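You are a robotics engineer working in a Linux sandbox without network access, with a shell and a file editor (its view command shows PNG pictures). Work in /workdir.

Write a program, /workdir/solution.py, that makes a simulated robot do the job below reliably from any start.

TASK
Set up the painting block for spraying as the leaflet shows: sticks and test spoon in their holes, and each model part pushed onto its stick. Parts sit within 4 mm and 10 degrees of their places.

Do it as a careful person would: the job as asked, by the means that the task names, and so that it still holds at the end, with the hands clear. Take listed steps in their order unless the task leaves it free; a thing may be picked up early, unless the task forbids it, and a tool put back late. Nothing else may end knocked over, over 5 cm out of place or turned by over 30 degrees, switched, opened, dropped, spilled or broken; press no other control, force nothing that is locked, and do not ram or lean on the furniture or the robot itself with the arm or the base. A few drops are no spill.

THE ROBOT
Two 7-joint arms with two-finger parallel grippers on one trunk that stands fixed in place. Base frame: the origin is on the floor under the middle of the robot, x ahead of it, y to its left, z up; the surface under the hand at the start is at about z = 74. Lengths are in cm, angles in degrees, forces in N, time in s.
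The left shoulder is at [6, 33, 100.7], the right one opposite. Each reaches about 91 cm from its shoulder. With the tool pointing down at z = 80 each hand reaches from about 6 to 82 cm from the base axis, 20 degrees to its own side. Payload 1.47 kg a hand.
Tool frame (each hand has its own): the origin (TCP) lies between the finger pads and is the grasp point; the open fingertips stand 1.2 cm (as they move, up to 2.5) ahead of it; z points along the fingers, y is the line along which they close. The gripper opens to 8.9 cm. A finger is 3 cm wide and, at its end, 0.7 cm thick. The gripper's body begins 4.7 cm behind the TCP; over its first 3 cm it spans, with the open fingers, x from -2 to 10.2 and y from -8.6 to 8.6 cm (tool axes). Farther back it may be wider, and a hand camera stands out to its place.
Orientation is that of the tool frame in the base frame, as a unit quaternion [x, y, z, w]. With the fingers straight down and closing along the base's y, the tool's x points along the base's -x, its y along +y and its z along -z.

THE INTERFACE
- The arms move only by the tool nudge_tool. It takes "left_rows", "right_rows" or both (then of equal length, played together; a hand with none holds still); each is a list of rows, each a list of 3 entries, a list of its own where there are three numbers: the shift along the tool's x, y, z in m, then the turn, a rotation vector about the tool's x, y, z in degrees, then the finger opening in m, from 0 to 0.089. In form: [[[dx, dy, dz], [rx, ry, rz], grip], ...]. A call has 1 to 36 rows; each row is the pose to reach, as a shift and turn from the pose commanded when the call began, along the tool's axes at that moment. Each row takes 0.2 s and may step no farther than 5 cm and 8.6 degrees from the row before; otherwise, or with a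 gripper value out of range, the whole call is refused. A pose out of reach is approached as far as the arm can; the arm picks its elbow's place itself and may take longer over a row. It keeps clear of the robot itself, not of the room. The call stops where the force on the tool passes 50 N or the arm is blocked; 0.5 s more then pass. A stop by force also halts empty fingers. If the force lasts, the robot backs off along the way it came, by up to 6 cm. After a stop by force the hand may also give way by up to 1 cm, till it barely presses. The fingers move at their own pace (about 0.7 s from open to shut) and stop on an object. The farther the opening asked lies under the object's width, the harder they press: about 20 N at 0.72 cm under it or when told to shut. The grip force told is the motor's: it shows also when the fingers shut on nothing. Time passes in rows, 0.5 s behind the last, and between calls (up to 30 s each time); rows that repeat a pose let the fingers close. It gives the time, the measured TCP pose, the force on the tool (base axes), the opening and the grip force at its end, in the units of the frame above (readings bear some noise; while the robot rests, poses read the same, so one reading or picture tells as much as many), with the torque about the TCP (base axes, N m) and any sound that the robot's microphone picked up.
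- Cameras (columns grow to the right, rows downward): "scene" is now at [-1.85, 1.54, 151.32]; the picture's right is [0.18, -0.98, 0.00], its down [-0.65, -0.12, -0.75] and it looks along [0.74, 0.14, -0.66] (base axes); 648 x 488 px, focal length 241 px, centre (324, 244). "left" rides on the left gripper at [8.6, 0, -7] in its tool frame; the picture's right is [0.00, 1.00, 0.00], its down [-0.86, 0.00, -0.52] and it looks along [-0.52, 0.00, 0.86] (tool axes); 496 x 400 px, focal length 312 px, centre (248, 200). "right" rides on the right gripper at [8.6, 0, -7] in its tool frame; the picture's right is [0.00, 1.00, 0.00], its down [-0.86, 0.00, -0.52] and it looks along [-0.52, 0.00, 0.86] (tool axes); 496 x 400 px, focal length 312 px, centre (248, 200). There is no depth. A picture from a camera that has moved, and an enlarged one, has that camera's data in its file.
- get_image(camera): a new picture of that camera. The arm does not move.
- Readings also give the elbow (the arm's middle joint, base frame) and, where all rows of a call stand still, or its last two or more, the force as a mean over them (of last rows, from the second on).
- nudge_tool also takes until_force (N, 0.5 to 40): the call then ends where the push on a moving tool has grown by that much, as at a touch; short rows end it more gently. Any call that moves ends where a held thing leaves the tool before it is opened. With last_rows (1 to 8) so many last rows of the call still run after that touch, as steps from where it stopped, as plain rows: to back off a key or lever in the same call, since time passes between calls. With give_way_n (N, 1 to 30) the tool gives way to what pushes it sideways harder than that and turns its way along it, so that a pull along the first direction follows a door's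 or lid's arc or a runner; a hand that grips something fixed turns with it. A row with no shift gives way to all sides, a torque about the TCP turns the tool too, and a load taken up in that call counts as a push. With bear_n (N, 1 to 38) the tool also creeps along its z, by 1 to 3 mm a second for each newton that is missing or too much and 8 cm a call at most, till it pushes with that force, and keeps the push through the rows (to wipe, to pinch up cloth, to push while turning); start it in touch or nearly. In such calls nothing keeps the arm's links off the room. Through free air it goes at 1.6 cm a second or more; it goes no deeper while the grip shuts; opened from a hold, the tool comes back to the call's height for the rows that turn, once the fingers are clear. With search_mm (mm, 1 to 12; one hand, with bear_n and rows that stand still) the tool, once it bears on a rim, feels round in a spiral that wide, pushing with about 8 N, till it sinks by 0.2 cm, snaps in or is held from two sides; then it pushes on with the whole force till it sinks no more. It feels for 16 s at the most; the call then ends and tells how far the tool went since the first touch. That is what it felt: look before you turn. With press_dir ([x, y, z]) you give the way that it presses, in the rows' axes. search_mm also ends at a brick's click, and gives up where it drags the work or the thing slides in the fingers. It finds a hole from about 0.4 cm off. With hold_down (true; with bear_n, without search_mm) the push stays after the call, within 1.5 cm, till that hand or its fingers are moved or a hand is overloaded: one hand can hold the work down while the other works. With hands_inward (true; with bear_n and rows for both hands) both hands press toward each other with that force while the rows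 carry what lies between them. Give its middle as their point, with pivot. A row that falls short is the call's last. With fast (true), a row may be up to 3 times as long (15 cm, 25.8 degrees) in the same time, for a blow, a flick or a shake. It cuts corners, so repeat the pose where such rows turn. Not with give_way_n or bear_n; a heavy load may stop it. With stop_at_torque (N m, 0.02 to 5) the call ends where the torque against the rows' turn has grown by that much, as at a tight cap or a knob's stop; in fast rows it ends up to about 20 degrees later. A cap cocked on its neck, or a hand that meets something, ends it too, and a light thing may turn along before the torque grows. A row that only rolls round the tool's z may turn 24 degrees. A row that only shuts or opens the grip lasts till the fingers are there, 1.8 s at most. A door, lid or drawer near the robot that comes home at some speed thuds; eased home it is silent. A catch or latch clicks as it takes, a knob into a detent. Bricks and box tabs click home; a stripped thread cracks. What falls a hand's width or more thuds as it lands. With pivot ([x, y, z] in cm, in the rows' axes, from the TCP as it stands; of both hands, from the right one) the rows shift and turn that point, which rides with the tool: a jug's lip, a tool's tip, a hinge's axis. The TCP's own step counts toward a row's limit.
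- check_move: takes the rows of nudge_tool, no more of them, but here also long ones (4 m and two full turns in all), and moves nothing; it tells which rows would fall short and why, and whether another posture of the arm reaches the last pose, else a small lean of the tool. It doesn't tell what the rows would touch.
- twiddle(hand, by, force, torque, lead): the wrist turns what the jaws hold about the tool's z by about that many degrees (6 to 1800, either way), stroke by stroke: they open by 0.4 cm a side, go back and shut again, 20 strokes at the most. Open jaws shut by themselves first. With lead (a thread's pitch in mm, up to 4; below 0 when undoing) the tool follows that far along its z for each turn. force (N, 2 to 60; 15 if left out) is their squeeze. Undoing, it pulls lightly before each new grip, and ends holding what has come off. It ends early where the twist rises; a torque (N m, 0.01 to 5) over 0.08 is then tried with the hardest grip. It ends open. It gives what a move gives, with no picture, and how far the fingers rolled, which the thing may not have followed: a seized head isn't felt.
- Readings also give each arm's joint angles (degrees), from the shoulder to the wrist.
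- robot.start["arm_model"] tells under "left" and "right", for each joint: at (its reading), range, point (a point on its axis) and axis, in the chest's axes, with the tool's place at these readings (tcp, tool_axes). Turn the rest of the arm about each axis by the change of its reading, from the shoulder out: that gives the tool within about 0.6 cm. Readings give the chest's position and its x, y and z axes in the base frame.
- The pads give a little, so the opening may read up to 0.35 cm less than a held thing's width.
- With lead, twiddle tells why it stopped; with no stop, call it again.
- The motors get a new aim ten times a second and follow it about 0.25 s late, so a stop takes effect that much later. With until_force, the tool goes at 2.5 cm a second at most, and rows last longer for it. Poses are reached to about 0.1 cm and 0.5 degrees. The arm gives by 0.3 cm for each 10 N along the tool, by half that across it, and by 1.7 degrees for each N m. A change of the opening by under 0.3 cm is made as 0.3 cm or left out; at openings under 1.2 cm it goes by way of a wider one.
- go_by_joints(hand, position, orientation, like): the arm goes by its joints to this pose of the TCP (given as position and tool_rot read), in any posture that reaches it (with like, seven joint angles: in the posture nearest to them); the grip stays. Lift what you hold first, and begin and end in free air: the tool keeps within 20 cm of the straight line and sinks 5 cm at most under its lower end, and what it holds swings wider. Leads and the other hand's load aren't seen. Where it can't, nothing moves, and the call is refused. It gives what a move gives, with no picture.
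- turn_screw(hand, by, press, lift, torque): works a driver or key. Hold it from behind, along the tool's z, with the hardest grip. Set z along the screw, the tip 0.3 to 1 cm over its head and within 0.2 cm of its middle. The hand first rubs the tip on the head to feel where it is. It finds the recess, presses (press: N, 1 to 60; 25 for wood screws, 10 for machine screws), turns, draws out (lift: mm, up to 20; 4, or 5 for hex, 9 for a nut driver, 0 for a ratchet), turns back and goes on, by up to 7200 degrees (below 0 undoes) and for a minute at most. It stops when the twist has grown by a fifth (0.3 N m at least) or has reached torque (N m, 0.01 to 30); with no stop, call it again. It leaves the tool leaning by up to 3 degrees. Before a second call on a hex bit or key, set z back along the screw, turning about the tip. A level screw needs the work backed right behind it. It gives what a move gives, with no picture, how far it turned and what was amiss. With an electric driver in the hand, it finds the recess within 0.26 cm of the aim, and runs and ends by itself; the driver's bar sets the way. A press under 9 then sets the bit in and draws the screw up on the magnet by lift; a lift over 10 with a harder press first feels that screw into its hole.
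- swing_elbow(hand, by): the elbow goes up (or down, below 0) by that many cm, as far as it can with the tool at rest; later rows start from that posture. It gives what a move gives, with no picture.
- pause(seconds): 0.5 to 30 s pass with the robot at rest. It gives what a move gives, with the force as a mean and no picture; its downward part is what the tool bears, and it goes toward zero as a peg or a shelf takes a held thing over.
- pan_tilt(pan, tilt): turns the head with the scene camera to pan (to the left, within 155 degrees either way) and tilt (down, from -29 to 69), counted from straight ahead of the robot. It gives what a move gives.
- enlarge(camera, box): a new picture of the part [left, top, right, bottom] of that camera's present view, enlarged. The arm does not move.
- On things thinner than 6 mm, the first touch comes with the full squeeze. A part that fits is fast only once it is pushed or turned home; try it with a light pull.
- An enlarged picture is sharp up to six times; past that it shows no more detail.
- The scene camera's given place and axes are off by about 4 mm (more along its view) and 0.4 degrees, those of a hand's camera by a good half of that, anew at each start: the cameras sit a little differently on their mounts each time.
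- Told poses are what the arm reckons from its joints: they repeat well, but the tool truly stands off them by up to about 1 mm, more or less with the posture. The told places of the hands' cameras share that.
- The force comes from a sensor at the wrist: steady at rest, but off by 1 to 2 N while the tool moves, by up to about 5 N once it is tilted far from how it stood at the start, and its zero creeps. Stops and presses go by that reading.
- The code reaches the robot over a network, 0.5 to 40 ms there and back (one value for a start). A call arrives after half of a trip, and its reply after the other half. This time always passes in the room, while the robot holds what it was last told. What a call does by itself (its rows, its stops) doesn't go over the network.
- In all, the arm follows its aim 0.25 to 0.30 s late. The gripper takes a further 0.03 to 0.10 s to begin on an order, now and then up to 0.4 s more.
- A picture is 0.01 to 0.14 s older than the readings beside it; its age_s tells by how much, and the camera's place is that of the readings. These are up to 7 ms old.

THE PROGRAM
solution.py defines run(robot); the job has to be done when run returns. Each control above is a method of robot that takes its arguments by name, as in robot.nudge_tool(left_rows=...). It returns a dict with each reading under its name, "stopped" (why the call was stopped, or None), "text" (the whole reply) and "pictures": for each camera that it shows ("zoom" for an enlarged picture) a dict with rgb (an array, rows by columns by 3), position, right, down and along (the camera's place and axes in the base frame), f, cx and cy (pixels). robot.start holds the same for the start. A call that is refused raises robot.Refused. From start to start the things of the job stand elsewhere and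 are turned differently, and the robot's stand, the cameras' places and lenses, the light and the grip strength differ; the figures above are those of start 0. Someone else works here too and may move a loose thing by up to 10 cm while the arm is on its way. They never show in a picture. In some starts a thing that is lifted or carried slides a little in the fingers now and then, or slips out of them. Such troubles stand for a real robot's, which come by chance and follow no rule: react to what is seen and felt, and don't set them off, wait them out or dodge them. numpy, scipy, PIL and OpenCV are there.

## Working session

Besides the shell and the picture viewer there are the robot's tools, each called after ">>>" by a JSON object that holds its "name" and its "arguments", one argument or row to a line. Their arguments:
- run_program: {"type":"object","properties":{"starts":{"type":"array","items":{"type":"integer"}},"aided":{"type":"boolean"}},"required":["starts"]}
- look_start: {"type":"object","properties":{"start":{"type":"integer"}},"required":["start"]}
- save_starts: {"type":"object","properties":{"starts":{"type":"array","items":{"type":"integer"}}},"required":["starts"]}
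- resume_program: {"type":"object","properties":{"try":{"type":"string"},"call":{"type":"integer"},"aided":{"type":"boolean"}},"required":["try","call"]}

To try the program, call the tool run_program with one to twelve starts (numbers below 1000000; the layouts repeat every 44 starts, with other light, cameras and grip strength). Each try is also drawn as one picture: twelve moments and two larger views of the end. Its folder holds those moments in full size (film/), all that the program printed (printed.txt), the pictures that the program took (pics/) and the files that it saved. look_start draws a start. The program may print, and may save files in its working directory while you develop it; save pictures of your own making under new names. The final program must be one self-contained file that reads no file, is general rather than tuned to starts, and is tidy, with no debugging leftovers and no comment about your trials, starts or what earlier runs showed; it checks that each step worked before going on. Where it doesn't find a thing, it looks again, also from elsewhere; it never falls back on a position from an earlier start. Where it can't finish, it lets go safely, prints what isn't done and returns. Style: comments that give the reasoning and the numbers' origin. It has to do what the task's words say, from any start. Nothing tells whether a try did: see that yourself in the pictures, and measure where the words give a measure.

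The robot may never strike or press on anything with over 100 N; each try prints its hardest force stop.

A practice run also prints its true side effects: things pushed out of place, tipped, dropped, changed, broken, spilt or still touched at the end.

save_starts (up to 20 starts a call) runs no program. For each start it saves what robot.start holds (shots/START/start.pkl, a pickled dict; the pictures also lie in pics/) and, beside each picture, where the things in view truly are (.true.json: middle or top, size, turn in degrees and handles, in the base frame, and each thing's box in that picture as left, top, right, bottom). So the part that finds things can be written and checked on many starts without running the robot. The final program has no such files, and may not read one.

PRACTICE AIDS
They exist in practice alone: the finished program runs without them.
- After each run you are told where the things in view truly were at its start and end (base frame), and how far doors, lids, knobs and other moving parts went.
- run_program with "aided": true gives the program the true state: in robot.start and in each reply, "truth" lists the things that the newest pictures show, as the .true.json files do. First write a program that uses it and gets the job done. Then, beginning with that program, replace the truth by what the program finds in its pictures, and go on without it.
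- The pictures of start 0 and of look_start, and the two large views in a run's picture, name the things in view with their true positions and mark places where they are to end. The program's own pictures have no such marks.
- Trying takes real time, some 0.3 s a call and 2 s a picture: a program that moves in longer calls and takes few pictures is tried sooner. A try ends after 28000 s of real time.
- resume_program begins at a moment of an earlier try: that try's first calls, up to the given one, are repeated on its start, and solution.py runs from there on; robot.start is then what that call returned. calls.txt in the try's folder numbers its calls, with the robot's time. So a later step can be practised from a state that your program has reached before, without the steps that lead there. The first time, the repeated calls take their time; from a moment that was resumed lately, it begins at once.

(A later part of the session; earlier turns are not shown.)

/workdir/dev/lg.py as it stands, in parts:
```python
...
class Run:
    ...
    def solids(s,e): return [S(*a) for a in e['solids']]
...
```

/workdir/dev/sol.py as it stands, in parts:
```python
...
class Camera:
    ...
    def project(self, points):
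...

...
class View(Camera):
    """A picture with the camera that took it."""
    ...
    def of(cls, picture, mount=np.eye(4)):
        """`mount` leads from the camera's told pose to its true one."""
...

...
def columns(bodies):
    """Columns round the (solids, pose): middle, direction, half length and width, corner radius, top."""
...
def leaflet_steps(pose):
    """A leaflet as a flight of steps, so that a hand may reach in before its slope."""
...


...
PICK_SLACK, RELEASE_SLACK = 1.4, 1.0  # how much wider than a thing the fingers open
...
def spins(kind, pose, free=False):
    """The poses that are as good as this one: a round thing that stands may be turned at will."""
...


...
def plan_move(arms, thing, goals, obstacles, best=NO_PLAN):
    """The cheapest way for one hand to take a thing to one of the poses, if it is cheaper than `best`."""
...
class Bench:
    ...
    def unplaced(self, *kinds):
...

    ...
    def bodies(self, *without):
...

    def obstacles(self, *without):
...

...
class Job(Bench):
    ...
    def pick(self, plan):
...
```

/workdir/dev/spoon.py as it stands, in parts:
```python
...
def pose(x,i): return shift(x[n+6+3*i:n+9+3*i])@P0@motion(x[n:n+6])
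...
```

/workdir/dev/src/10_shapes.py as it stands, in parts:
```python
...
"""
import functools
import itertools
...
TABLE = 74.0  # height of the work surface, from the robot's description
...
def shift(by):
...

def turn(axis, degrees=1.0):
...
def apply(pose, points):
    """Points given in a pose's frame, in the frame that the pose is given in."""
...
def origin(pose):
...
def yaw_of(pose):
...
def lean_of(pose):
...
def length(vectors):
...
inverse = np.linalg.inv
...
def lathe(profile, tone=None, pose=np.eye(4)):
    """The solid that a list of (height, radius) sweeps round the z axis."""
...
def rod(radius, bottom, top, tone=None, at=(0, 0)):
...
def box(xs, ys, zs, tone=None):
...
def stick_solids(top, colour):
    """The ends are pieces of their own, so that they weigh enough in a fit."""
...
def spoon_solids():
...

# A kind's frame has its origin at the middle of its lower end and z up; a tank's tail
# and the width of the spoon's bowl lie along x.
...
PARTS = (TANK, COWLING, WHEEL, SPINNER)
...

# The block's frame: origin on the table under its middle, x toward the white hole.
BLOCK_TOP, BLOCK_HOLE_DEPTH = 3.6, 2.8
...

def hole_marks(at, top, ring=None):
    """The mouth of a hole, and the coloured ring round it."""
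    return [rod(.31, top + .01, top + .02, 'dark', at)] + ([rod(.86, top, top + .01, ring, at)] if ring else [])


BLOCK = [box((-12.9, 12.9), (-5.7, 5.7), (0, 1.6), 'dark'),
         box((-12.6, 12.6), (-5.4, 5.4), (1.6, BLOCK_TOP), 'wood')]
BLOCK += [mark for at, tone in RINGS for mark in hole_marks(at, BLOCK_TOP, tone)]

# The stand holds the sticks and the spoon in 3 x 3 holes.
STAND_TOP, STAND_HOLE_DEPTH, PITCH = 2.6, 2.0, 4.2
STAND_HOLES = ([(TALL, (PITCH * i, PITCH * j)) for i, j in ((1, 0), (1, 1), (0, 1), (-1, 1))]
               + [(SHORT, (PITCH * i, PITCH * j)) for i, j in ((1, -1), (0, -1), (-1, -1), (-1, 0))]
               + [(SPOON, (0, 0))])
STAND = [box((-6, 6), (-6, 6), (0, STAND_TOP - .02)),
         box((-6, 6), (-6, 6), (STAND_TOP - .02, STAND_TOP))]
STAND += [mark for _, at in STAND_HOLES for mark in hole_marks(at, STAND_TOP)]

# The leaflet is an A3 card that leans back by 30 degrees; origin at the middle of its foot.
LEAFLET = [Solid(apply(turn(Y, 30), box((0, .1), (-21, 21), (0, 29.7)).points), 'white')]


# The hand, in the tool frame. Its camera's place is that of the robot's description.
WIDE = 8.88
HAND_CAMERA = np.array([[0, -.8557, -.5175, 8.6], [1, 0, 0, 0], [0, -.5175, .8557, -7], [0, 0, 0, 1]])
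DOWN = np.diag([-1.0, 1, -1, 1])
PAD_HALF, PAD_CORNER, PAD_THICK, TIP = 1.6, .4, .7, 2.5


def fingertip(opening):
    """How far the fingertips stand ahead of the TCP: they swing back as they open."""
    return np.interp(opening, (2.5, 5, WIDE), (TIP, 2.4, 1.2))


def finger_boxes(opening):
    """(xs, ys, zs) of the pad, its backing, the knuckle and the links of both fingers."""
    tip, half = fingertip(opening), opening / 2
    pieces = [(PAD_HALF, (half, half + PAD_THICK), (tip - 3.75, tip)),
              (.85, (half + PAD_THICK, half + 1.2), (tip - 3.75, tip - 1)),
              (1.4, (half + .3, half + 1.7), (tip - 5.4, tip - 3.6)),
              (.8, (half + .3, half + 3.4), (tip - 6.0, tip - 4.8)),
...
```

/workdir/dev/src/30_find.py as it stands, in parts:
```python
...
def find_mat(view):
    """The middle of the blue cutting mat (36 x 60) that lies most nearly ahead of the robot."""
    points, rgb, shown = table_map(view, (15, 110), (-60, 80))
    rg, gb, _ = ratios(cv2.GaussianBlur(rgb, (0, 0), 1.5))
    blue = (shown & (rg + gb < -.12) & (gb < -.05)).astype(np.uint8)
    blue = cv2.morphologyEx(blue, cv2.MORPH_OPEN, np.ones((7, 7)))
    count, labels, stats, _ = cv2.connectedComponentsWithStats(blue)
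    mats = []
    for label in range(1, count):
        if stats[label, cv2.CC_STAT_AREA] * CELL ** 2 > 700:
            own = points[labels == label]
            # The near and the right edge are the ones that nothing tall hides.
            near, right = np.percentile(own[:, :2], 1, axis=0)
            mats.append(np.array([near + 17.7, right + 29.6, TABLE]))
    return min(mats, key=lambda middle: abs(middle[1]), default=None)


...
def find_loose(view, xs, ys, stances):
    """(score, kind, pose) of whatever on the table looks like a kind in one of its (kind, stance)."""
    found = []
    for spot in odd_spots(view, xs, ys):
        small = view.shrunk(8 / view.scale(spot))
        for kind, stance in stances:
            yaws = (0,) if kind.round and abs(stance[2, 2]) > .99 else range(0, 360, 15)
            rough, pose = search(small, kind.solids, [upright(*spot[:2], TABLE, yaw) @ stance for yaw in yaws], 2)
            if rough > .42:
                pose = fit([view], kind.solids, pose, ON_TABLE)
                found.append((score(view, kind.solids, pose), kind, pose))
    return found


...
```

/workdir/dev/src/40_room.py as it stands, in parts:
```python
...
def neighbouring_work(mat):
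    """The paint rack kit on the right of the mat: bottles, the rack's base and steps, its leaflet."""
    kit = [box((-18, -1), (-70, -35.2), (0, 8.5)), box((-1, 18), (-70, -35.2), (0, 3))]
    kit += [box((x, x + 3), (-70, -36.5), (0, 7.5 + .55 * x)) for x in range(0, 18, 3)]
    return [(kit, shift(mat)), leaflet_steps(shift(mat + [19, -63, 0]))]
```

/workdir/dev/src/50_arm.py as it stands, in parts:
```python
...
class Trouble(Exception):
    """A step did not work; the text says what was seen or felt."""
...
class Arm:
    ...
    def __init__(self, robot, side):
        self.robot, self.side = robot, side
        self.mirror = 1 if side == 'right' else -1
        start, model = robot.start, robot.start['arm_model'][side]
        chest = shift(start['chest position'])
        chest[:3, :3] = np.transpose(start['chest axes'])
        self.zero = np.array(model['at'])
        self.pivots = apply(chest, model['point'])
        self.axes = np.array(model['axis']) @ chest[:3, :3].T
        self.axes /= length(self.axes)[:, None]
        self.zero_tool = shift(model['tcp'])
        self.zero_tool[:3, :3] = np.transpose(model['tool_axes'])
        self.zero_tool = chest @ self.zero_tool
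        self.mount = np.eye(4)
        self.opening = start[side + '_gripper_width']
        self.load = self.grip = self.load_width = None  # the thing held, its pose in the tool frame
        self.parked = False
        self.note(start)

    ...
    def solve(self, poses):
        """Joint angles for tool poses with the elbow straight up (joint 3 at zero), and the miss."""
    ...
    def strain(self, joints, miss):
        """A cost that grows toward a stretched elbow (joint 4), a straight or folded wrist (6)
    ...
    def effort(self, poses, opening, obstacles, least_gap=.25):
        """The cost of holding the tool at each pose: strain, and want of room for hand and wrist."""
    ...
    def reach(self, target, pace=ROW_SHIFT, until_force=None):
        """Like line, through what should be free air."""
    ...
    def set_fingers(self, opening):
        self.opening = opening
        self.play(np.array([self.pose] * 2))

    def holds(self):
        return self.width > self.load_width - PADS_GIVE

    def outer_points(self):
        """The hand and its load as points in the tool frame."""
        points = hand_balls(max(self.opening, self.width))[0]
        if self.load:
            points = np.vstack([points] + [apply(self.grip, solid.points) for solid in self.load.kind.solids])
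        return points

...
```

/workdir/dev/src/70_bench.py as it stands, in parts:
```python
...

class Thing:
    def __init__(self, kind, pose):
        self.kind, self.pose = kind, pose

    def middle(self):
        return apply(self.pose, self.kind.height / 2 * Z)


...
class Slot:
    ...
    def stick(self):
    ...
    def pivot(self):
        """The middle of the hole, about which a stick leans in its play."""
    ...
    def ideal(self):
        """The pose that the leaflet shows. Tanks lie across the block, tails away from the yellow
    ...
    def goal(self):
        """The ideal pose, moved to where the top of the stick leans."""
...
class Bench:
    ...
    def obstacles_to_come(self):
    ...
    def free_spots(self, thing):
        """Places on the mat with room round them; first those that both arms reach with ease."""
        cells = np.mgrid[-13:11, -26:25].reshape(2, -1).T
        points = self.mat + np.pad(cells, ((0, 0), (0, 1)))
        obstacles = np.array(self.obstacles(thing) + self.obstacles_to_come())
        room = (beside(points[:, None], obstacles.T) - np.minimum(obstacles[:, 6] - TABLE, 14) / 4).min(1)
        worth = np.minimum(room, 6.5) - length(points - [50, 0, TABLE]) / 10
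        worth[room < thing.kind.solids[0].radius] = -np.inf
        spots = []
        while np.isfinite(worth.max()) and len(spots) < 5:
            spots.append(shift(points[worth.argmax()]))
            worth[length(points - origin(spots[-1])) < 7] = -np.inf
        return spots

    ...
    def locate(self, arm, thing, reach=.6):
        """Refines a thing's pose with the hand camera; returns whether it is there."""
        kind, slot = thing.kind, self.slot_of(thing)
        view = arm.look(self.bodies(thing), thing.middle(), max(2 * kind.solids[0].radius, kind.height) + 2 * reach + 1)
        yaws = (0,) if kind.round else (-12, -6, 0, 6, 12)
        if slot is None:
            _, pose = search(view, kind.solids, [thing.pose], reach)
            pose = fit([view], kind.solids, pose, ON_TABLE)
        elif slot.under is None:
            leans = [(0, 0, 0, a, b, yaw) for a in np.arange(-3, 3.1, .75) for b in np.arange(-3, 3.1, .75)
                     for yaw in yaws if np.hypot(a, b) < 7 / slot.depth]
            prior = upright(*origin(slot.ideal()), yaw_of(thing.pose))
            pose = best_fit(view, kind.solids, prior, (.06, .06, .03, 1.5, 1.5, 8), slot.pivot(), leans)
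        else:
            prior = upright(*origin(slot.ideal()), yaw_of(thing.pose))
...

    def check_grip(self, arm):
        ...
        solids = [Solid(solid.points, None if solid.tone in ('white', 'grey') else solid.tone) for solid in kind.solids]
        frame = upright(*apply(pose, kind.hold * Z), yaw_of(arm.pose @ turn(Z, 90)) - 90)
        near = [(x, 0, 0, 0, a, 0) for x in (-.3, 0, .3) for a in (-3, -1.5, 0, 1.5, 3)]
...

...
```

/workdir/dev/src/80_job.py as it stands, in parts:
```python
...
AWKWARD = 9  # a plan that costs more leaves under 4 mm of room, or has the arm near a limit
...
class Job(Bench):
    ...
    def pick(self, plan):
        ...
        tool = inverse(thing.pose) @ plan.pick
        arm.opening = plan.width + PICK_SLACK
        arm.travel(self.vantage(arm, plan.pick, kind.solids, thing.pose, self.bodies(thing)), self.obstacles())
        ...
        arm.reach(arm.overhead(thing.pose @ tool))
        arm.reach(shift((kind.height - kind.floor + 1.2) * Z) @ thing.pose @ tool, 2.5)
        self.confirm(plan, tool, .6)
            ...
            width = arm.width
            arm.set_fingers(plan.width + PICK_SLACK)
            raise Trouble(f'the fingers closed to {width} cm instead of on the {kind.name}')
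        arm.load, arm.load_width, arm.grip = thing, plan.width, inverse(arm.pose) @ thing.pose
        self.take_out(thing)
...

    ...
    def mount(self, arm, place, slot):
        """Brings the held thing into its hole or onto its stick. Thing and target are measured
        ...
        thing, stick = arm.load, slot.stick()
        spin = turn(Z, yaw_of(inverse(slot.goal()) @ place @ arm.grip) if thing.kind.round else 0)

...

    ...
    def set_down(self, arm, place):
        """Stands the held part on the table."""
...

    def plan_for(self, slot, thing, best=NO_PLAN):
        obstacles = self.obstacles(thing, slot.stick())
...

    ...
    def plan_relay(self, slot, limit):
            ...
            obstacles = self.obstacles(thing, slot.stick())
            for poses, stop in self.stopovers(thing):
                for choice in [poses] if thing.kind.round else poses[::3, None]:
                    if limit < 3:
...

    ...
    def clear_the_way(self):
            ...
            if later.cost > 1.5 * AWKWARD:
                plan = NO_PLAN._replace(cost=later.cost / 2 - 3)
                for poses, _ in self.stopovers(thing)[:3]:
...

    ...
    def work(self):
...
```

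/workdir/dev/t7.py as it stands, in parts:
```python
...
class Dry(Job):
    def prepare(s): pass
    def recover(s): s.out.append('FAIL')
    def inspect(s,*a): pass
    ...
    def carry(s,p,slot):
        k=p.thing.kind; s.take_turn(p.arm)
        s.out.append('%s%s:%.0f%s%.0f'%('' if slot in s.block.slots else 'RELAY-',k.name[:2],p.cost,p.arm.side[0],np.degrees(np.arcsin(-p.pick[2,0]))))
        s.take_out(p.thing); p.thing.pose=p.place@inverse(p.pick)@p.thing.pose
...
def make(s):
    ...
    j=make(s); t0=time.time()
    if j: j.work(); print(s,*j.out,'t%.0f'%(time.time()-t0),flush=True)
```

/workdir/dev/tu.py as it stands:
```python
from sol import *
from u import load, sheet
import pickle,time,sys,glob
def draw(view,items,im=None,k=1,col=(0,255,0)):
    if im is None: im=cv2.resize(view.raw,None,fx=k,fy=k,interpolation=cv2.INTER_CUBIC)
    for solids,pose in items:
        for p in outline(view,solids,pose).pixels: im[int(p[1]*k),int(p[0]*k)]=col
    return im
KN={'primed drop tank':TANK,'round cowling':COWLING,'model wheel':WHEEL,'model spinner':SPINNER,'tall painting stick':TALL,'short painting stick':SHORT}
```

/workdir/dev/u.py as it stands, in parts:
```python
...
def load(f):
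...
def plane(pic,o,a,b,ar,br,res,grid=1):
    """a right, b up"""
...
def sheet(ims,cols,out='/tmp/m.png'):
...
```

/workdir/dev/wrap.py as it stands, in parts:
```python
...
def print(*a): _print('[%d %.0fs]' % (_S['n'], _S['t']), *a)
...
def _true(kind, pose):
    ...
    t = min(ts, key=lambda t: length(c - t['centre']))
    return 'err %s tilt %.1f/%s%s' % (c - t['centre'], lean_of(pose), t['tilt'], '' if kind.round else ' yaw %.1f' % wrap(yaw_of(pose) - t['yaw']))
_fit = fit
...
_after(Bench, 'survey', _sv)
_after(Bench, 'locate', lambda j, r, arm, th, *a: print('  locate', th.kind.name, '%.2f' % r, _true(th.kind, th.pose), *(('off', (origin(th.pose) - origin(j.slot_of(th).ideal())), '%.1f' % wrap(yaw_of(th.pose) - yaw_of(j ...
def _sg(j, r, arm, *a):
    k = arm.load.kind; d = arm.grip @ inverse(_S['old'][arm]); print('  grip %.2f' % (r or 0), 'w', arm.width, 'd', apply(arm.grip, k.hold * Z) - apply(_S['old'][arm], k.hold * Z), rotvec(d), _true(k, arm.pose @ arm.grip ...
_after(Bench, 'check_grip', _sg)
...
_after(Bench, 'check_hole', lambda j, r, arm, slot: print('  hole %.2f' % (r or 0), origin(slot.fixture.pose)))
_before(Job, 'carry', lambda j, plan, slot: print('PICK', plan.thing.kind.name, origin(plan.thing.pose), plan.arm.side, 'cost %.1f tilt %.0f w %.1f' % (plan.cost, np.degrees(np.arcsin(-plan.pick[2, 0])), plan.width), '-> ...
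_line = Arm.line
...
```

```bash
cd /workdir/dev; export OMP_NUM_THREADS=1; cat > t11.py <<'EOF'
from t7 import *
ims=[]
for s in map(int,sys.argv[1:]):
    j=make(s)
    for th in j.unplaced(*PARTS):
        o=[]
        for ob in (j.obstacles(th),columns(j.bodies(th)+[leaflet_steps(j.leaflet)]),columns(j.bodies(th)),[]):
            p=plan_move(j.arms,th,spins(th.kind,th.pose),ob); o.append('%.0f/%.0f'%(p.cost,np.degrees(np.arcsin(-p.pick[2,0])) if p.arm else 0))
            if len(o)==1 and p.cost<9: break
        else:
            print(s,th.kind.name,origin(th.pose)[:2],'%.0f'%yaw_of(th.pose),'rel mat',(origin(th.pose)-j.mat)[:2],'rel leaflet',apply(inverse(j.leaflet),origin(th.pose))[:2],o)
            v=View.of(j.robot.start['pictures']['scene']); c=v.project(origin(th.pose))
            ims.append(cv2.resize(cv2.getRectSubPix(v.raw,(90,70),tuple(c)),None,fx=4,fy=4,interpolation=cv2.INTER_CUBIC))
sheet(ims,5)
EOF
python3 t11.py 0 1 2 3 4 5 6 7 8 10 11 12 13 14 15 16 17 18 19
```

```text
1 drop tank [ 81.  -13.1] -95 rel mat [ 19.9 -29.1] rel leaflet [ -4.09 -29.23] ['inf/0', '9/-25', '9/-25', '9/-25']
6 drop tank [ 90.2 -23.1] -17 rel mat [ 24.7 -29.7] rel leaflet [  2.81 -28.91] ['16/-48', '15/-39', '14/-56', '14/-56']
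7 drop tank [62.   8.4] 89 rel mat [ 12.9 -13.2] rel leaflet [ -4.76 -14.02] ['inf/0', 'inf/0', 'inf/0', '0/-5']
10 drop tank [80.8 -7.3] 80 rel mat [16.3 -8.1] rel leaflet [-3.52 -7.85] ['18/-25', '18/-25', '18/-25', '8/-39']
11 drop tank [83.2  0.1] -136 rel mat [ 14.3 -17.1] rel leaflet [ -6.45 -14.69] ['11/-40', '11/-40', '11/-40', '11/-40']
11 cowling [ 61.8 -15.7] -54 rel mat [ -7.1 -32.9] rel leaflet [-28.24 -29.94] ['inf/0', '0/-0', '0/-0', '0/-0']
12 cowling [ 49.1 -20.5] 167 rel mat [-11.4 -32.7] rel leaflet [-32.85 -33.19] ['15/5', '0/-0', '0/-0', '0/-0']
15 drop tank [ 89.1 -19.7] -28 rel mat [24.8 -4.5] rel leaflet [ 3.75 -9.88] ['inf/0', 'inf/0', '12/-54', '12/-54']
```

View /tmp/m.png

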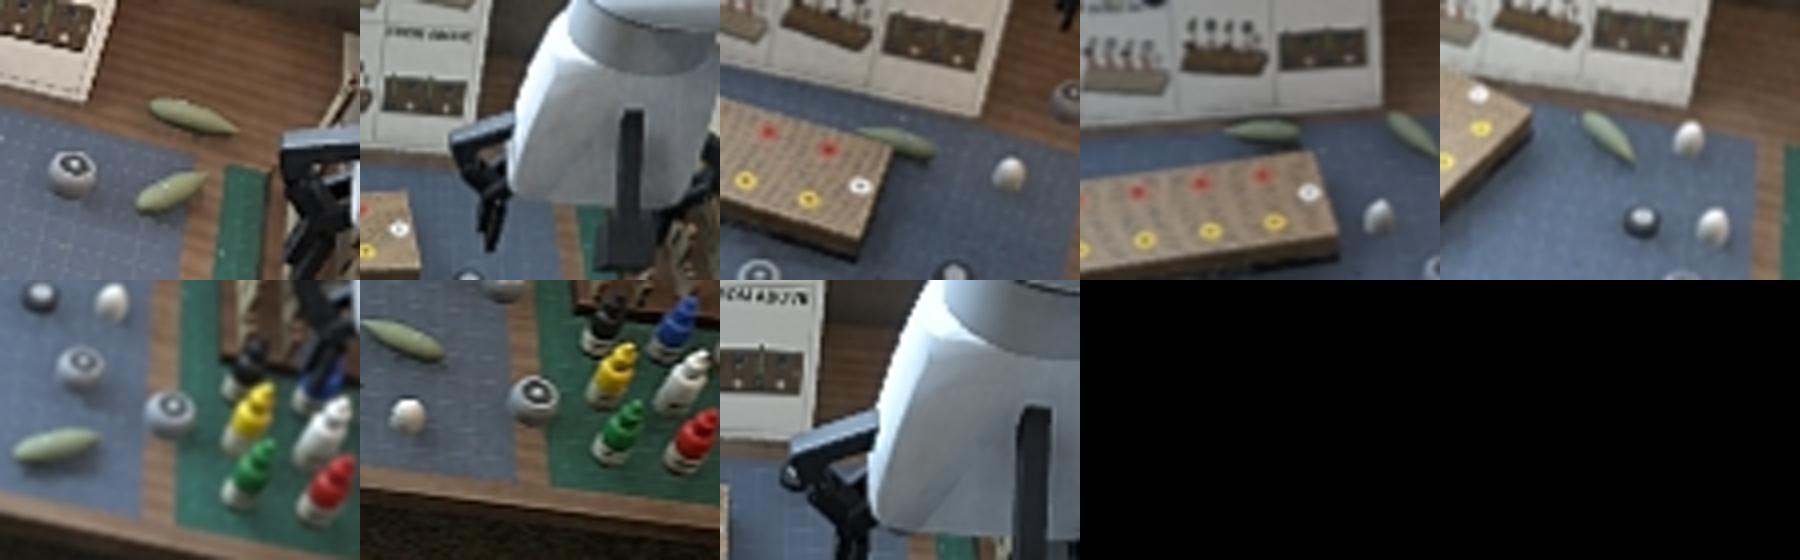

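```bash
cd /workdir/dev; export OMP_NUM_THREADS=1; ls ../runs/011_start1/pics | grep png | tr '\n' ' '; cat > t12.py <<'EOF'
from tu import *
from u import plane
ims=[]
for s in (0,1,3,6,7,10,11,13):
    fs=[f for f in sorted(glob.glob(f'../runs/011_start{s}/pics/*.png')) if '/000' not in f]
    w=[f for f in fs if 'scene' in f][0]; z=fs[fs.index(w)+1]
    mat=find_mat(View.of(load(w))); print(s,mat)
    ims.append(plane(load(z),mat,-Y,X,(18,50),(-22,34),12,4))
sheet(ims,4)
EOF
python3 t12.py
```

```text
000_left.png 000_right.png 000_scene.png 005_scene.png 006_zoom.png 007_zoom.png 008_zoom.png 009_zoom.png 010_zoom.png 012_left.png 014_left.png 017_left.png 020_right.png 023_right.png 0 [59.5 21.4 74. ]
1 [61.1 16.2 74. ]
3 [59.7 16.6 74. ]
6 [65.5  6.6 74. ]
7 [49.1 22.  74. ]
10 [64.7  0.8 74. ]
11 [68.9 17.2 74. ]
13 [59.9 11.8 74. ]
```

View /tmp/m.png

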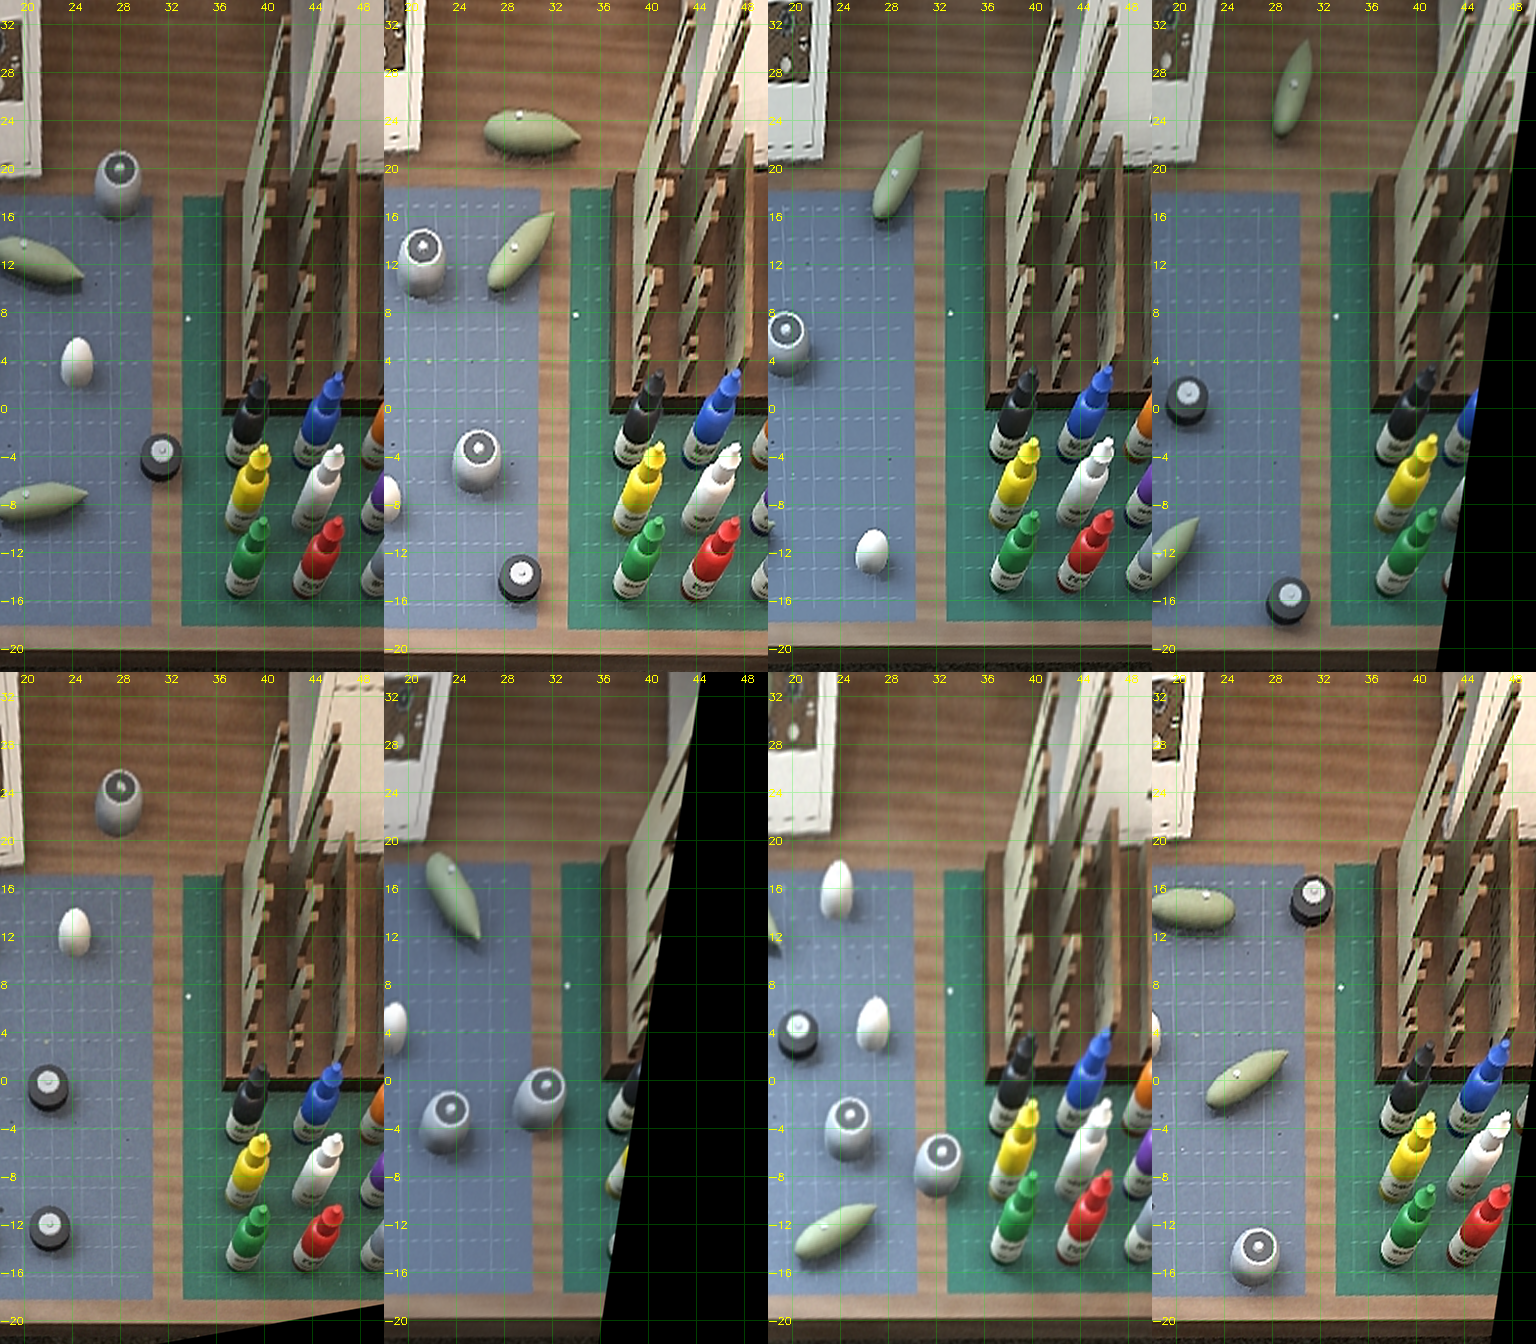

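```bash
cd /workdir/dev; python3 - <<'EOF'
s=open('src/10_shapes.py').read()
a=s.index("# A kind's frame"); b=s.index("# The block's frame")
s=s[:a]+'''def hole_marks(at, top, ring=None):
    """The mouth of a hole, and the coloured ring round it."""
    return [rod(.31, top + .01, top + .02, 'dark', at)] + ([rod(.86, top, top + .01, ring, at)] if ring else [])


# A way to hold a thing: the point between the pads, the width there, the lowest height that the
# pads may cover, how much less it is liked, and the turn from closing along the thing's y.
Hold = namedtuple('Hold', 'point width floor cost spin', defaults=(0, 0))


class Kind:
    """A kind of thing. Its frame has the origin at the middle of its lower end and z up; a tank's
    tail and the width of the spoon's bowl lie along x.

    `falls` are the turns (axis, degrees) in which it can rest on the table; `socket` is how deep
    a stick goes into it, None for what goes into a hole itself."""

    def __init__(self, name, solids, holds, falls, socket=None, keyed=False):
        self.name, self.holds, self.socket, self.keyed = name, holds, socket, keyed
        self.solids = solids + (hole_marks((0, 0), solids[0].points[:, 2].min() - .02) if socket else [])
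        self.points = np.vstack([solid.points for solid in solids])
        self.height = self.points[:, 2].max()
        self.size = 2 * length(self.points - self.height / 2 * Z).max()
        self.stances = [self.settled(turn(*fall), 0) for fall in falls]

    def settled(self, pose, level):
        """The pose raised or lowered until the thing rests on a level."""
        lowest = pose[2, 3] if lean_of(pose) < 20 else apply(pose, self.points)[:, 2].min()
        return shift((level - lowest) * Z) @ pose


BY_COLLAR = Hold(5.3 * Z, 1.3, 3.0, 5)
ENDS_AND_SIDE = ((Y, 0), (Y, 90), (Y, 180))

TALL = Kind('tall stick', stick_solids(12.5, 'red'),
            [Hold(8.9 * Z, .6, 8.4), Hold(9.5 * Z, .6, 6.3, 3), BY_COLLAR], [(Y, 90)])
SHORT = Kind('short stick', stick_solids(8.5, 'yellow'),
             [Hold(7.1 * Z, .6, 6.25), Hold(7.3 * Z, .6, 6.6, .7), Hold(7.45 * Z, .6, 6.95, 1.4), BY_COLLAR],
             [(Y, 90)])
SPOON = Kind('test spoon', spoon_solids(),
             [Hold(9.6 * Z, .63, 8.3), Hold(10 * Z, .63, 9.1, 1.6), Hold(10.4 * Z, .63, 9.95, 3.3),
              Hold(9.6 * Z, 2.35, 8.3, 4, 90), Hold(9.6 * Z, 2.35, 7, 6, 90), Hold(5.3 * Z, .6, 3.0, 9, 90)],
             [(X, 90), (X, -90)], keyed=True)
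TANK = Kind('drop tank', [
    lathe([(-3.85, .21), (-3.45, .7), (-2.5, 1.08), (-1.43, 1.17), (1.06, 1.17), (2.53, .73), (3.88, .12)],
          'olive', shift(1.06 * Z) @ turn(Y, 90)),
    rod(.28, 2.1, 2.35, None, (-1.27, 0))],
    [Hold(1.06 * Z + x * X, 2.32, .2, 3 * abs(x)) for x in (0, -1.1, 1.1)] + [Hold(1.06 * Z, 7.73, .15, 7, 90)],
    [(X, roll) for roll in range(0, 360, 30)], 1.6, keyed=True)
COWLING = Kind('cowling', [
    lathe([(0, 1.9), (1.52, 1.9), (2.3, 1.48)], 'grey'),
    rod(1.25, 2.3, 2.31, 'dark'),
    lathe([(2.3, .44), (2.5, .3)], 'white')], [Hold(.9 * Z, 3.8, .2)], ENDS_AND_SIDE, 1.6)
WHEEL = Kind('wheel', [
    lathe([(0, 1.3), (.28, 1.7), (1.17, 1.7), (1.47, 1.3)], 'dark'),
    lathe([(1.47, .9), (1.57, .8)], 'white')], [Hold(.72 * Z, 3.4, .2)], ENDS_AND_SIDE, 1.1)
SPINNER = Kind('spinner', [
    lathe([(0, 1.3), (1.12, 1.3), (2.0, 1.0), (2.66, .5), (2.8, .08)], 'white')],
    [Hold(.7 * Z, 2.6, .2)], ((Y, 0), (Y, 90), (Y, 109)), 1.6)
PARTS = (TANK, COWLING, WHEEL, SPINNER)
KINDS = (TALL, SHORT, SPOON) + PARTS

'''+s[b:]
a=s.index("\n\ndef hole_marks(at, top, ring=None):",s.index("RINGS = ")); b=s.index("BLOCK = [box")
s=s[:a]+s[b:]
s=s.replace("import functools","import functools")
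open('src/10_shapes.py','w').write(s)

s=open('src/30_find.py').read()
s=s.replace("right + 29.6","right + 29.2").replace("(0,) if kind.round and abs","(0,) if not kind.keyed and abs")
open('src/30_find.py','w').write(s)

s=open('src/40_room.py').read()
a=s.index("    kit = [box((-18"); b=s.index("    return [(kit")
s=s[:a]+'''    kit = [box((-16, -2), (-70, -36.2), (0, 5.2)), box((-15.5, -2.5), (-70, -36.7), (0, 7.7)),
           box((-.3, 18.3), (-70, -35.7), (0, 1.2))]
    kit += [box((x, x + 3), (-70, -37.3), (0, 6.8 + .45 * x)) for x in range(0, 18, 3)]
'''+s[b:]
open('src/40_room.py','w').write(s)

s=open('src/50_arm.py').read()
s=s.replace("self.load = self.grip = self.load_width = None  # the thing held, its pose in the tool frame","self.load = self.hold = self.grip = None  # the thing held, how, and its pose in the tool frame")
s=s.replace("self.width > self.load_width","self.width > self.hold.width")
s=s.replace("points = np.vstack([points] + [apply(self.grip, solid.points) for solid in self.load.kind.solids])","points = np.vstack([points, apply(self.grip, self.load.kind.points)])")
s=s.replace("        self.opening = opening\n","        self.opening = min(opening, WIDE)\n")
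open('src/50_arm.py','w').write(s)

s=open('src/70_bench.py').read()
s=s.replace("room < thing.kind.solids[0].radius","room < thing.kind.size / 2")
s=s.replace("max(2 * kind.solids[0].radius, kind.height)","kind.size").replace("(0,) if kind.round else (-12, -6, 0, 6, 12)","(-12, -6, 0, 6, 12) if kind.keyed else (0,)")
s=s.replace("apply(pose, kind.hold * Z)","apply(pose, arm.hold.point)")
open('src/70_bench.py','w').write(s)

s=open('src/80_job.py').read()
s=s.replace("arm.opening = plan.width + PICK_SLACK","arm.opening = plan.opening").replace("arm.set_fingers(plan.width + PICK_SLACK)","arm.set_fingers(plan.opening)")
s=s.replace("arm.load, arm.load_width, arm.grip = thing, plan.width,","arm.load, arm.hold, arm.grip = thing, plan.hold,").replace("plan.width","plan.hold.width").replace("arm.load_width","arm.hold.width")
s=s.replace("""        arm.reach(shift((kind.height - kind.floor + 1.2) * Z) @ thing.pose @ tool, 2.5)""","""        overlap = apply(thing.pose, kind.points)[:, 2].max() - apply(plan.pick, arm.outer_points())[:, 2].min()
        arm.reach(shift((max(overlap, 2.2) + 1) * Z) @ thing.pose @ tool, 2.5)""")
s=s.replace("yaw_of(inverse(slot.goal()) @ place @ arm.grip) if thing.kind.round else 0","0 if thing.kind.keyed else yaw_of(inverse(slot.goal()) @ place @ arm.grip)")
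s=s.replace("[poses] if thing.kind.round else poses[::3, None]","poses[::3, None] if thing.kind.keyed else [poses]").replace("for poses, stop in self.stopovers(thing):","for poses, stop in self.stopovers(thing):")
s=s.replace("later.cost / 2 - 3","later.cost / 2 - 2")
open('src/80_job.py','w').write(s)
s=open('wrap.py').read()
s=s.replace("'' if kind.round else","'' if not kind.keyed else").replace("if not th.kind.round","if th.kind.keyed").replace("k.hold * Z","arm.hold.point").replace("plan.width","plan.hold.width")
open('wrap.py','w').write(s)
EOF
cat > src/60_plan.py <<'EOF'


# ------------------------------------------------------------------ planning

PICK_SLACKS = ((1.4, 0), (.7, 4))  # how much wider than a thing the fingers open, and the cost of that
RELEASE_SLACK = 1.0
STRAIGHT_LIFT = 3.8  # a stick is out of the deepest hole, with 1 cm to spare
STEEPEST = 58  # the most that the tool may lean; beyond that the wrist nears the table

Plan = namedtuple('Plan', 'cost arm thing hold opening pick place')  # pick and place are tool poses
NO_PLAN = Plan(np.inf, *[None] * 6)


def pad_depth(slope, height, across, width):
    """How far from the pads' end a point `across` from their middle lies, if their lowest corner
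    is `height` under it; `slope` tells how steeply each of the tool's axes points down."""
    drop = (PAD_CORNER * np.hypot(slope[0], slope[2]) + abs(slope[0]) * (PAD_HALF - PAD_CORNER)
            - slope[0] * across + abs(slope[1]) * (width / 2 + 2 * PAD_THICK))
    return PAD_CORNER + (height - drop) / slope[2]


def grips(thing, hold):
    """The ways to take a thing by a hold: their cost, and its pose in the tool frame."""
    kind, standing = thing.kind, lean_of(thing.pose) < 20
    tilts = (-56, -48, -40, -32, -26, -20, -15, -10, -5, 0, 5, 10, 16, 24, 32, 40) if standing else range(-175, 181, 5)
    rolls = (0, -6, 6, -11, 11) if kind is TANK and not hold.spin else (0,)
    ground = apply(thing.pose, hold.point)[2] - apply(thing.pose, kind.points)[:, 2].min() - .1
    for spin, tilt, roll in itertools.product((0,) if stands_round(thing) else (0, 180), tilts, rolls):
        attitude = turn(Z, spin + hold.spin) @ turn(X, roll) @ turn(Y, -tilt) @ DOWN
        slope, own_slope = -(thing.pose @ attitude)[2, :3], -attitude[2, :3]
        if slope[2] < np.cos(np.radians(STEEPEST)) or abs(slope[1]) > .25:
            continue
        # Floors that the pads must stay over. A part that is being righted may drop the last 6 mm.
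        floors = [] if standing else [(slope, ground)]
        if lean_of(thing.pose) < 2 * STEEPEST:
            floors.append((own_slope, hold.point[2] - hold.floor + .8 * (kind in PARTS and not standing)))
        if floors[-1][0][2] < .5:
            continue
        natural = (PAD_HALF - PAD_CORNER) * np.clip(slope[0] / .57, -1, 1)  # toward the lower corner
        # Near an edge of the pads a thing leaves more room on that side.
        for across in (natural,) if kind in PARTS and standing else (natural, -1, 1, 0)[:4 - standing]:
            depth = min(1.5, *(pad_depth(*floor, across, hold.width) for floor in floors))
            if depth > .15:
                tool = shift(hold.point) @ attitude @ shift([-across, 0, depth - fingertip(hold.width)])
                lean = np.degrees(np.arccos(min(slope[2], 1)))
                yield hold.cost + (lean / 24) ** 2 + (roll / 6) ** 2 + abs(across - natural), inverse(tool)


def stands_round(thing):
    return not thing.kind.keyed and abs(thing.pose[2, 2]) > .94


def spins(pose, step=10):
    """The pose turned about the upright through it, all the way round."""
    return shift(origin(pose)) @ turn(Z, np.arange(0, 360, step)) @ shift(-origin(pose)) @ pose


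def alike(thing):
    """The poses that are as good as the thing's own: a round thing on its end may be turned at will."""
    return thing.pose @ turn(Z, np.arange(0, 360, 10 if stands_round(thing) else 360))


def best_tools(arm, poses, held, opening, obstacles):
    """For each grip, the cheapest tool pose that has the thing at one of the poses, and its cost."""
    tools = (poses @ inverse(held)[:, None]).reshape(-1, 4, 4)
    cost = np.full(len(tools), np.inf)
    able = (tools[:, 2, 2] < -np.cos(np.radians(STEEPEST))) & (np.abs(tools[:, 2, 1]) < .3)
    if able.any():
        cost[able] = arm.effort(tools[able], min(opening, WIDE), obstacles)
    able = np.isfinite(cost)
    if able.any():
        cost[able] += arm.strain(*arm.solve(shift(STRAIGHT_LIFT * Z) @ tools[able]))
    cost = cost.reshape(len(held), -1)
    return tools.reshape(len(held), -1, 4, 4)[np.arange(len(held)), cost.argmin(1)], cost.min(1)


def plan_move(arms, thing, goals, obstacles, limit=np.inf):
    """The cheapest way for one hand to take a thing to one of the poses, if it costs less than `limit`."""
    batches, size = [], 300 // max(len(goals), len(alike(thing)), 3)
    for hold in thing.kind.holds:
        options = sorted(grips(thing, hold), key=lambda option: option[0])
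        for arm, (slack, extra), first in itertools.product(arms, PICK_SLACKS, range(0, len(options), size)):
            cost, held = map(np.array, zip(*options[first:first + size]))
            batches.append((cost + extra + arm.parked / 2, held, arm, hold, min(hold.width + slack, WIDE)))
    best = NO_PLAN
    for cost, held, arm, hold, opening in sorted(batches, key=lambda batch: batch[0][0]):
        if cost[0] >= limit - .3:
            break
        picks, pick_cost = best_tools(arm, alike(thing), held, opening, obstacles)
        able = cost + pick_cost < limit
        if able.any():
            places, place_cost = best_tools(arm, goals, held[able], hold.width + RELEASE_SLACK, obstacles)
            total = (cost + pick_cost)[able] + place_cost
            i = total.argmin()
            if total[i] < limit:
                best, limit = Plan(total[i], arm, thing, hold, opening, picks[able][i], places[i]), total[i]
    return best
EOF
python3 - <<'EOF'
s=open('/workdir/dev/src/80_job.py').read()
a=s.index("    def plan_for"); b=s.index("    def recover")
s=s[:a]+'''    def plan_for(self, slot, thing, limit, *gone):
        goals = alike(Thing(slot.kind, slot.goal()))
        return plan_move(self.arms, thing, goals, self.obstacles(thing, slot.stick(), *gone), limit)

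    def stopovers(self, thing):
        """(poses, slot) where a thing can wait: parts on the mat, sticks and spoon in the stand."""
        if thing.kind in PARTS:
            return [(spins(spot), None) for spot in self.free_spots(thing)]
        free = sorted((slot for slot in self.stand.slots if not slot.thing),
                      key=lambda slot: length(origin(slot.pivot()) - HANDY))
        return [(spins(slot.ideal()), slot) for slot in free]

    def plan_relay(self, slot, limit):
        """The first of two moves that together cost less than `limit`, and the slot that it ends in."""
        best = NO_PLAN, None
        for thing in self.unplaced(slot.kind):
            for poses, stop in self.stopovers(thing):
                for choice in poses[::3, None] if thing.kind.keyed else [poses]:
                    second = self.plan_for(slot, Thing(thing.kind, choice[0]), limit, thing)
                    if second.arm:
                        first = plan_move(self.arms, thing, choice, self.obstacles(thing), limit - second.cost)
                        if first.arm:
                            best, limit = (first, stop), first.cost + second.cost - 1
                if best[0].arm:
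                    return best
        return best

    def carry(self, plan, slot):
        self.pick(plan)
        self.mount(plan.arm, plan.place, slot) if slot else self.set_down(plan.arm, plan.place)

    def fill(self, slot):
        plan = NO_PLAN
        for thing in self.unplaced(slot.kind):
            plan = min(plan, self.plan_for(slot, thing, plan.cost), key=lambda option: option.cost)
        if plan.cost > AWKWARD:
            # No stopover can make the place itself any easier.
            least = self.plan_for(slot, Thing(slot.kind, slot.goal()), np.inf).cost / 2
            relay, stop = self.plan_relay(slot, plan.cost - 4) if plan.cost > least + 5 else (NO_PLAN, None)
            if relay.arm:
                return self.carry(relay, stop)
        if not plan.arm:
            raise Trouble(f'no hand can bring a {slot.kind.name} there')
        self.carry(plan, slot)

    def clear_the_way(self):
        """Moves parts aside that the things on the block would later wall in."""
        for thing in self.unplaced(*PARTS):
            obstacles = self.obstacles(thing)
            later = plan_move(self.arms, thing, alike(thing), obstacles + self.obstacles_to_come()).cost
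            if later > AWKWARD and plan_move(self.arms, thing, alike(thing), obstacles, later - 5).arm:
                plans = (plan_move(self.arms, thing, poses, obstacles) for poses, _ in self.stopovers(thing))
                plan = next((plan for plan in plans if plan.arm), None)
                if plan:
                    self.carry(plan, None)

'''+s[b:]
open('/workdir/dev/src/80_job.py','w').write(s)
s=open('/workdir/dev/src/70_bench.py').read()
s=s.replace("length(points - [50, 0, TABLE])","length(points - HANDY)").replace("\n\n\nclass Thing","\nHANDY = np.array([50, 0, TABLE])  # both arms reach here with ease\n\n\nclass Thing")
open('/workdir/dev/src/70_bench.py','w').write(s)
s=open('/workdir/dev/t7.py').read()
s=s.replace("'%s%s:%.0f%s%.0f'%(","'%s%s:%.0f%s%.0f%s'%(").replace("np.degrees(np.arcsin(-p.pick[2,0]))))","np.degrees(np.arcsin(-p.pick[2,0])),'h%d'%[h is p.hold for h in k.holds].index(True) if p.hold is not k.holds[0] else ''))")
s=s.replace("def recover(s): s.out.append('FAIL')","def recover(s): s.out.append('FAIL'); raise StopIteration").replace("if j: j.work(); print","try: j and j.work()\n    except StopIteration: pass\n    if j: print")
open('/workdir/dev/t7.py','w').write(s)
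EOF
./build.sh dev/wrap.py; export OMP_NUM_THREADS=1; timeout 560 python3 t7.py 1 2 5 6 7 > /tmp/a.txt & timeout 560 python3 t7.py 10 11 19 8; wait; cat /tmp/a.txt
```

```text
10 RELAY-dr:12r24 ta:1l-5 ta:0l-10 ta:0l-15 ta:1l-20 dr:0l-5 co:1l-20 RELAY-dr:1r-15 dr:1r-15 te:5l-32 sh:2l-5 sh:1l-15 sh:2l-5 sh:1l-15 wh:0l-5 sp:1l-5 wh:1l-5 sp:1r-10 t23
11 ta:0l-10 ta:1l-10 ta:0l-10 ta:1l-20 dr:0l-0 co:1l-15 RELAY-dr:8r-40 dr:3l10 te:5l-26 sh:1l5 sh:1l10 sh:2l5 sh:4l-20h2 wh:0l-0 sp:3l-32 wh:2l-20 sp:9r-56 t32
19 RELAY-dr:1l-20 ta:0l-0 ta:0l-0 ta:0l-0 ta:0l-0 dr:0l-0 co:0l-0 dr:2r-10 te:1l-0 sh:2l-5 sh:1l-15 sh:2l-5 sh:1l-10 wh:0l-5 sp:1l-5 wh:1r-0 sp:10l-48 t23
8 ta:1l-15 ta:0l-10 ta:0l-5 ta:0l-0 dr:1r-0 co:0r-5 dr:4r-26 te:1l-0 sh:13r-15h2 RELAY-sh:0l-0 sh:13r-15h2 sh:10l-10h2 sh:2l-10h2 wh:2r-10 sp:7r-15 wh:5r-20 sp:2l-10 t324
1 ta:0l-10 ta:0l-0 ta:0l-0 ta:0l-0 dr:2l-26 co:0l-15 dr:20r-20h1 te:1l-0 sh:1l5 sh:1l10 sh:1l5 sh:1l10 wh:0l-5 sp:1l-5 wh:1l-0 sp:1l-10 t64
2 RELAY-wh:0l-10 ta:0l-0 ta:0l-0 ta:0l-0 ta:0l-0 dr:0l-0 co:0l-0 dr:1l-0 te:0l-0 sh:2l-5 sh:1l-15 sh:2l-5 sh:1l-10 wh:0l-5 sp:1l-5 wh:1l5 sp:1l10 t18
5 ta:0l-10 ta:1l-15 ta:0l-15 ta:1l-20 dr:1l-20 co:1l-15 RELAY-dr:2r-26 dr:2l-15 te:5l-32 sh:2l-5 sh:1l-15 sh:2l-5 sh:1l-10 wh:0l-5 sp:1l-5 wh:1l-0 sp:1l-5 t27
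6 ta:0l-0 ta:0l-5 ta:0l-10 ta:1l-15 dr:0l-0 co:0l-5 dr:14r-56h1 te:2r-26 sh:2r-10 sh:1r-20 sh:2l-5 sh:1l-10 wh:0l-5 sp:1l-5 wh:1r-5 sp:1r-5 t59
7 RELAY-dr:9r-20h3 ta:1l-0 ta:0l-0 ta:0l-0 ta:1l10 dr:0l5 co:0l5 dr:1l-0 te:0l10 sh:2l-5 sh:2r-20 sh:3l10 sh:1l16 wh:0l-5 sp:1l-5 wh:1l-0 sp:1r-10 t33
```

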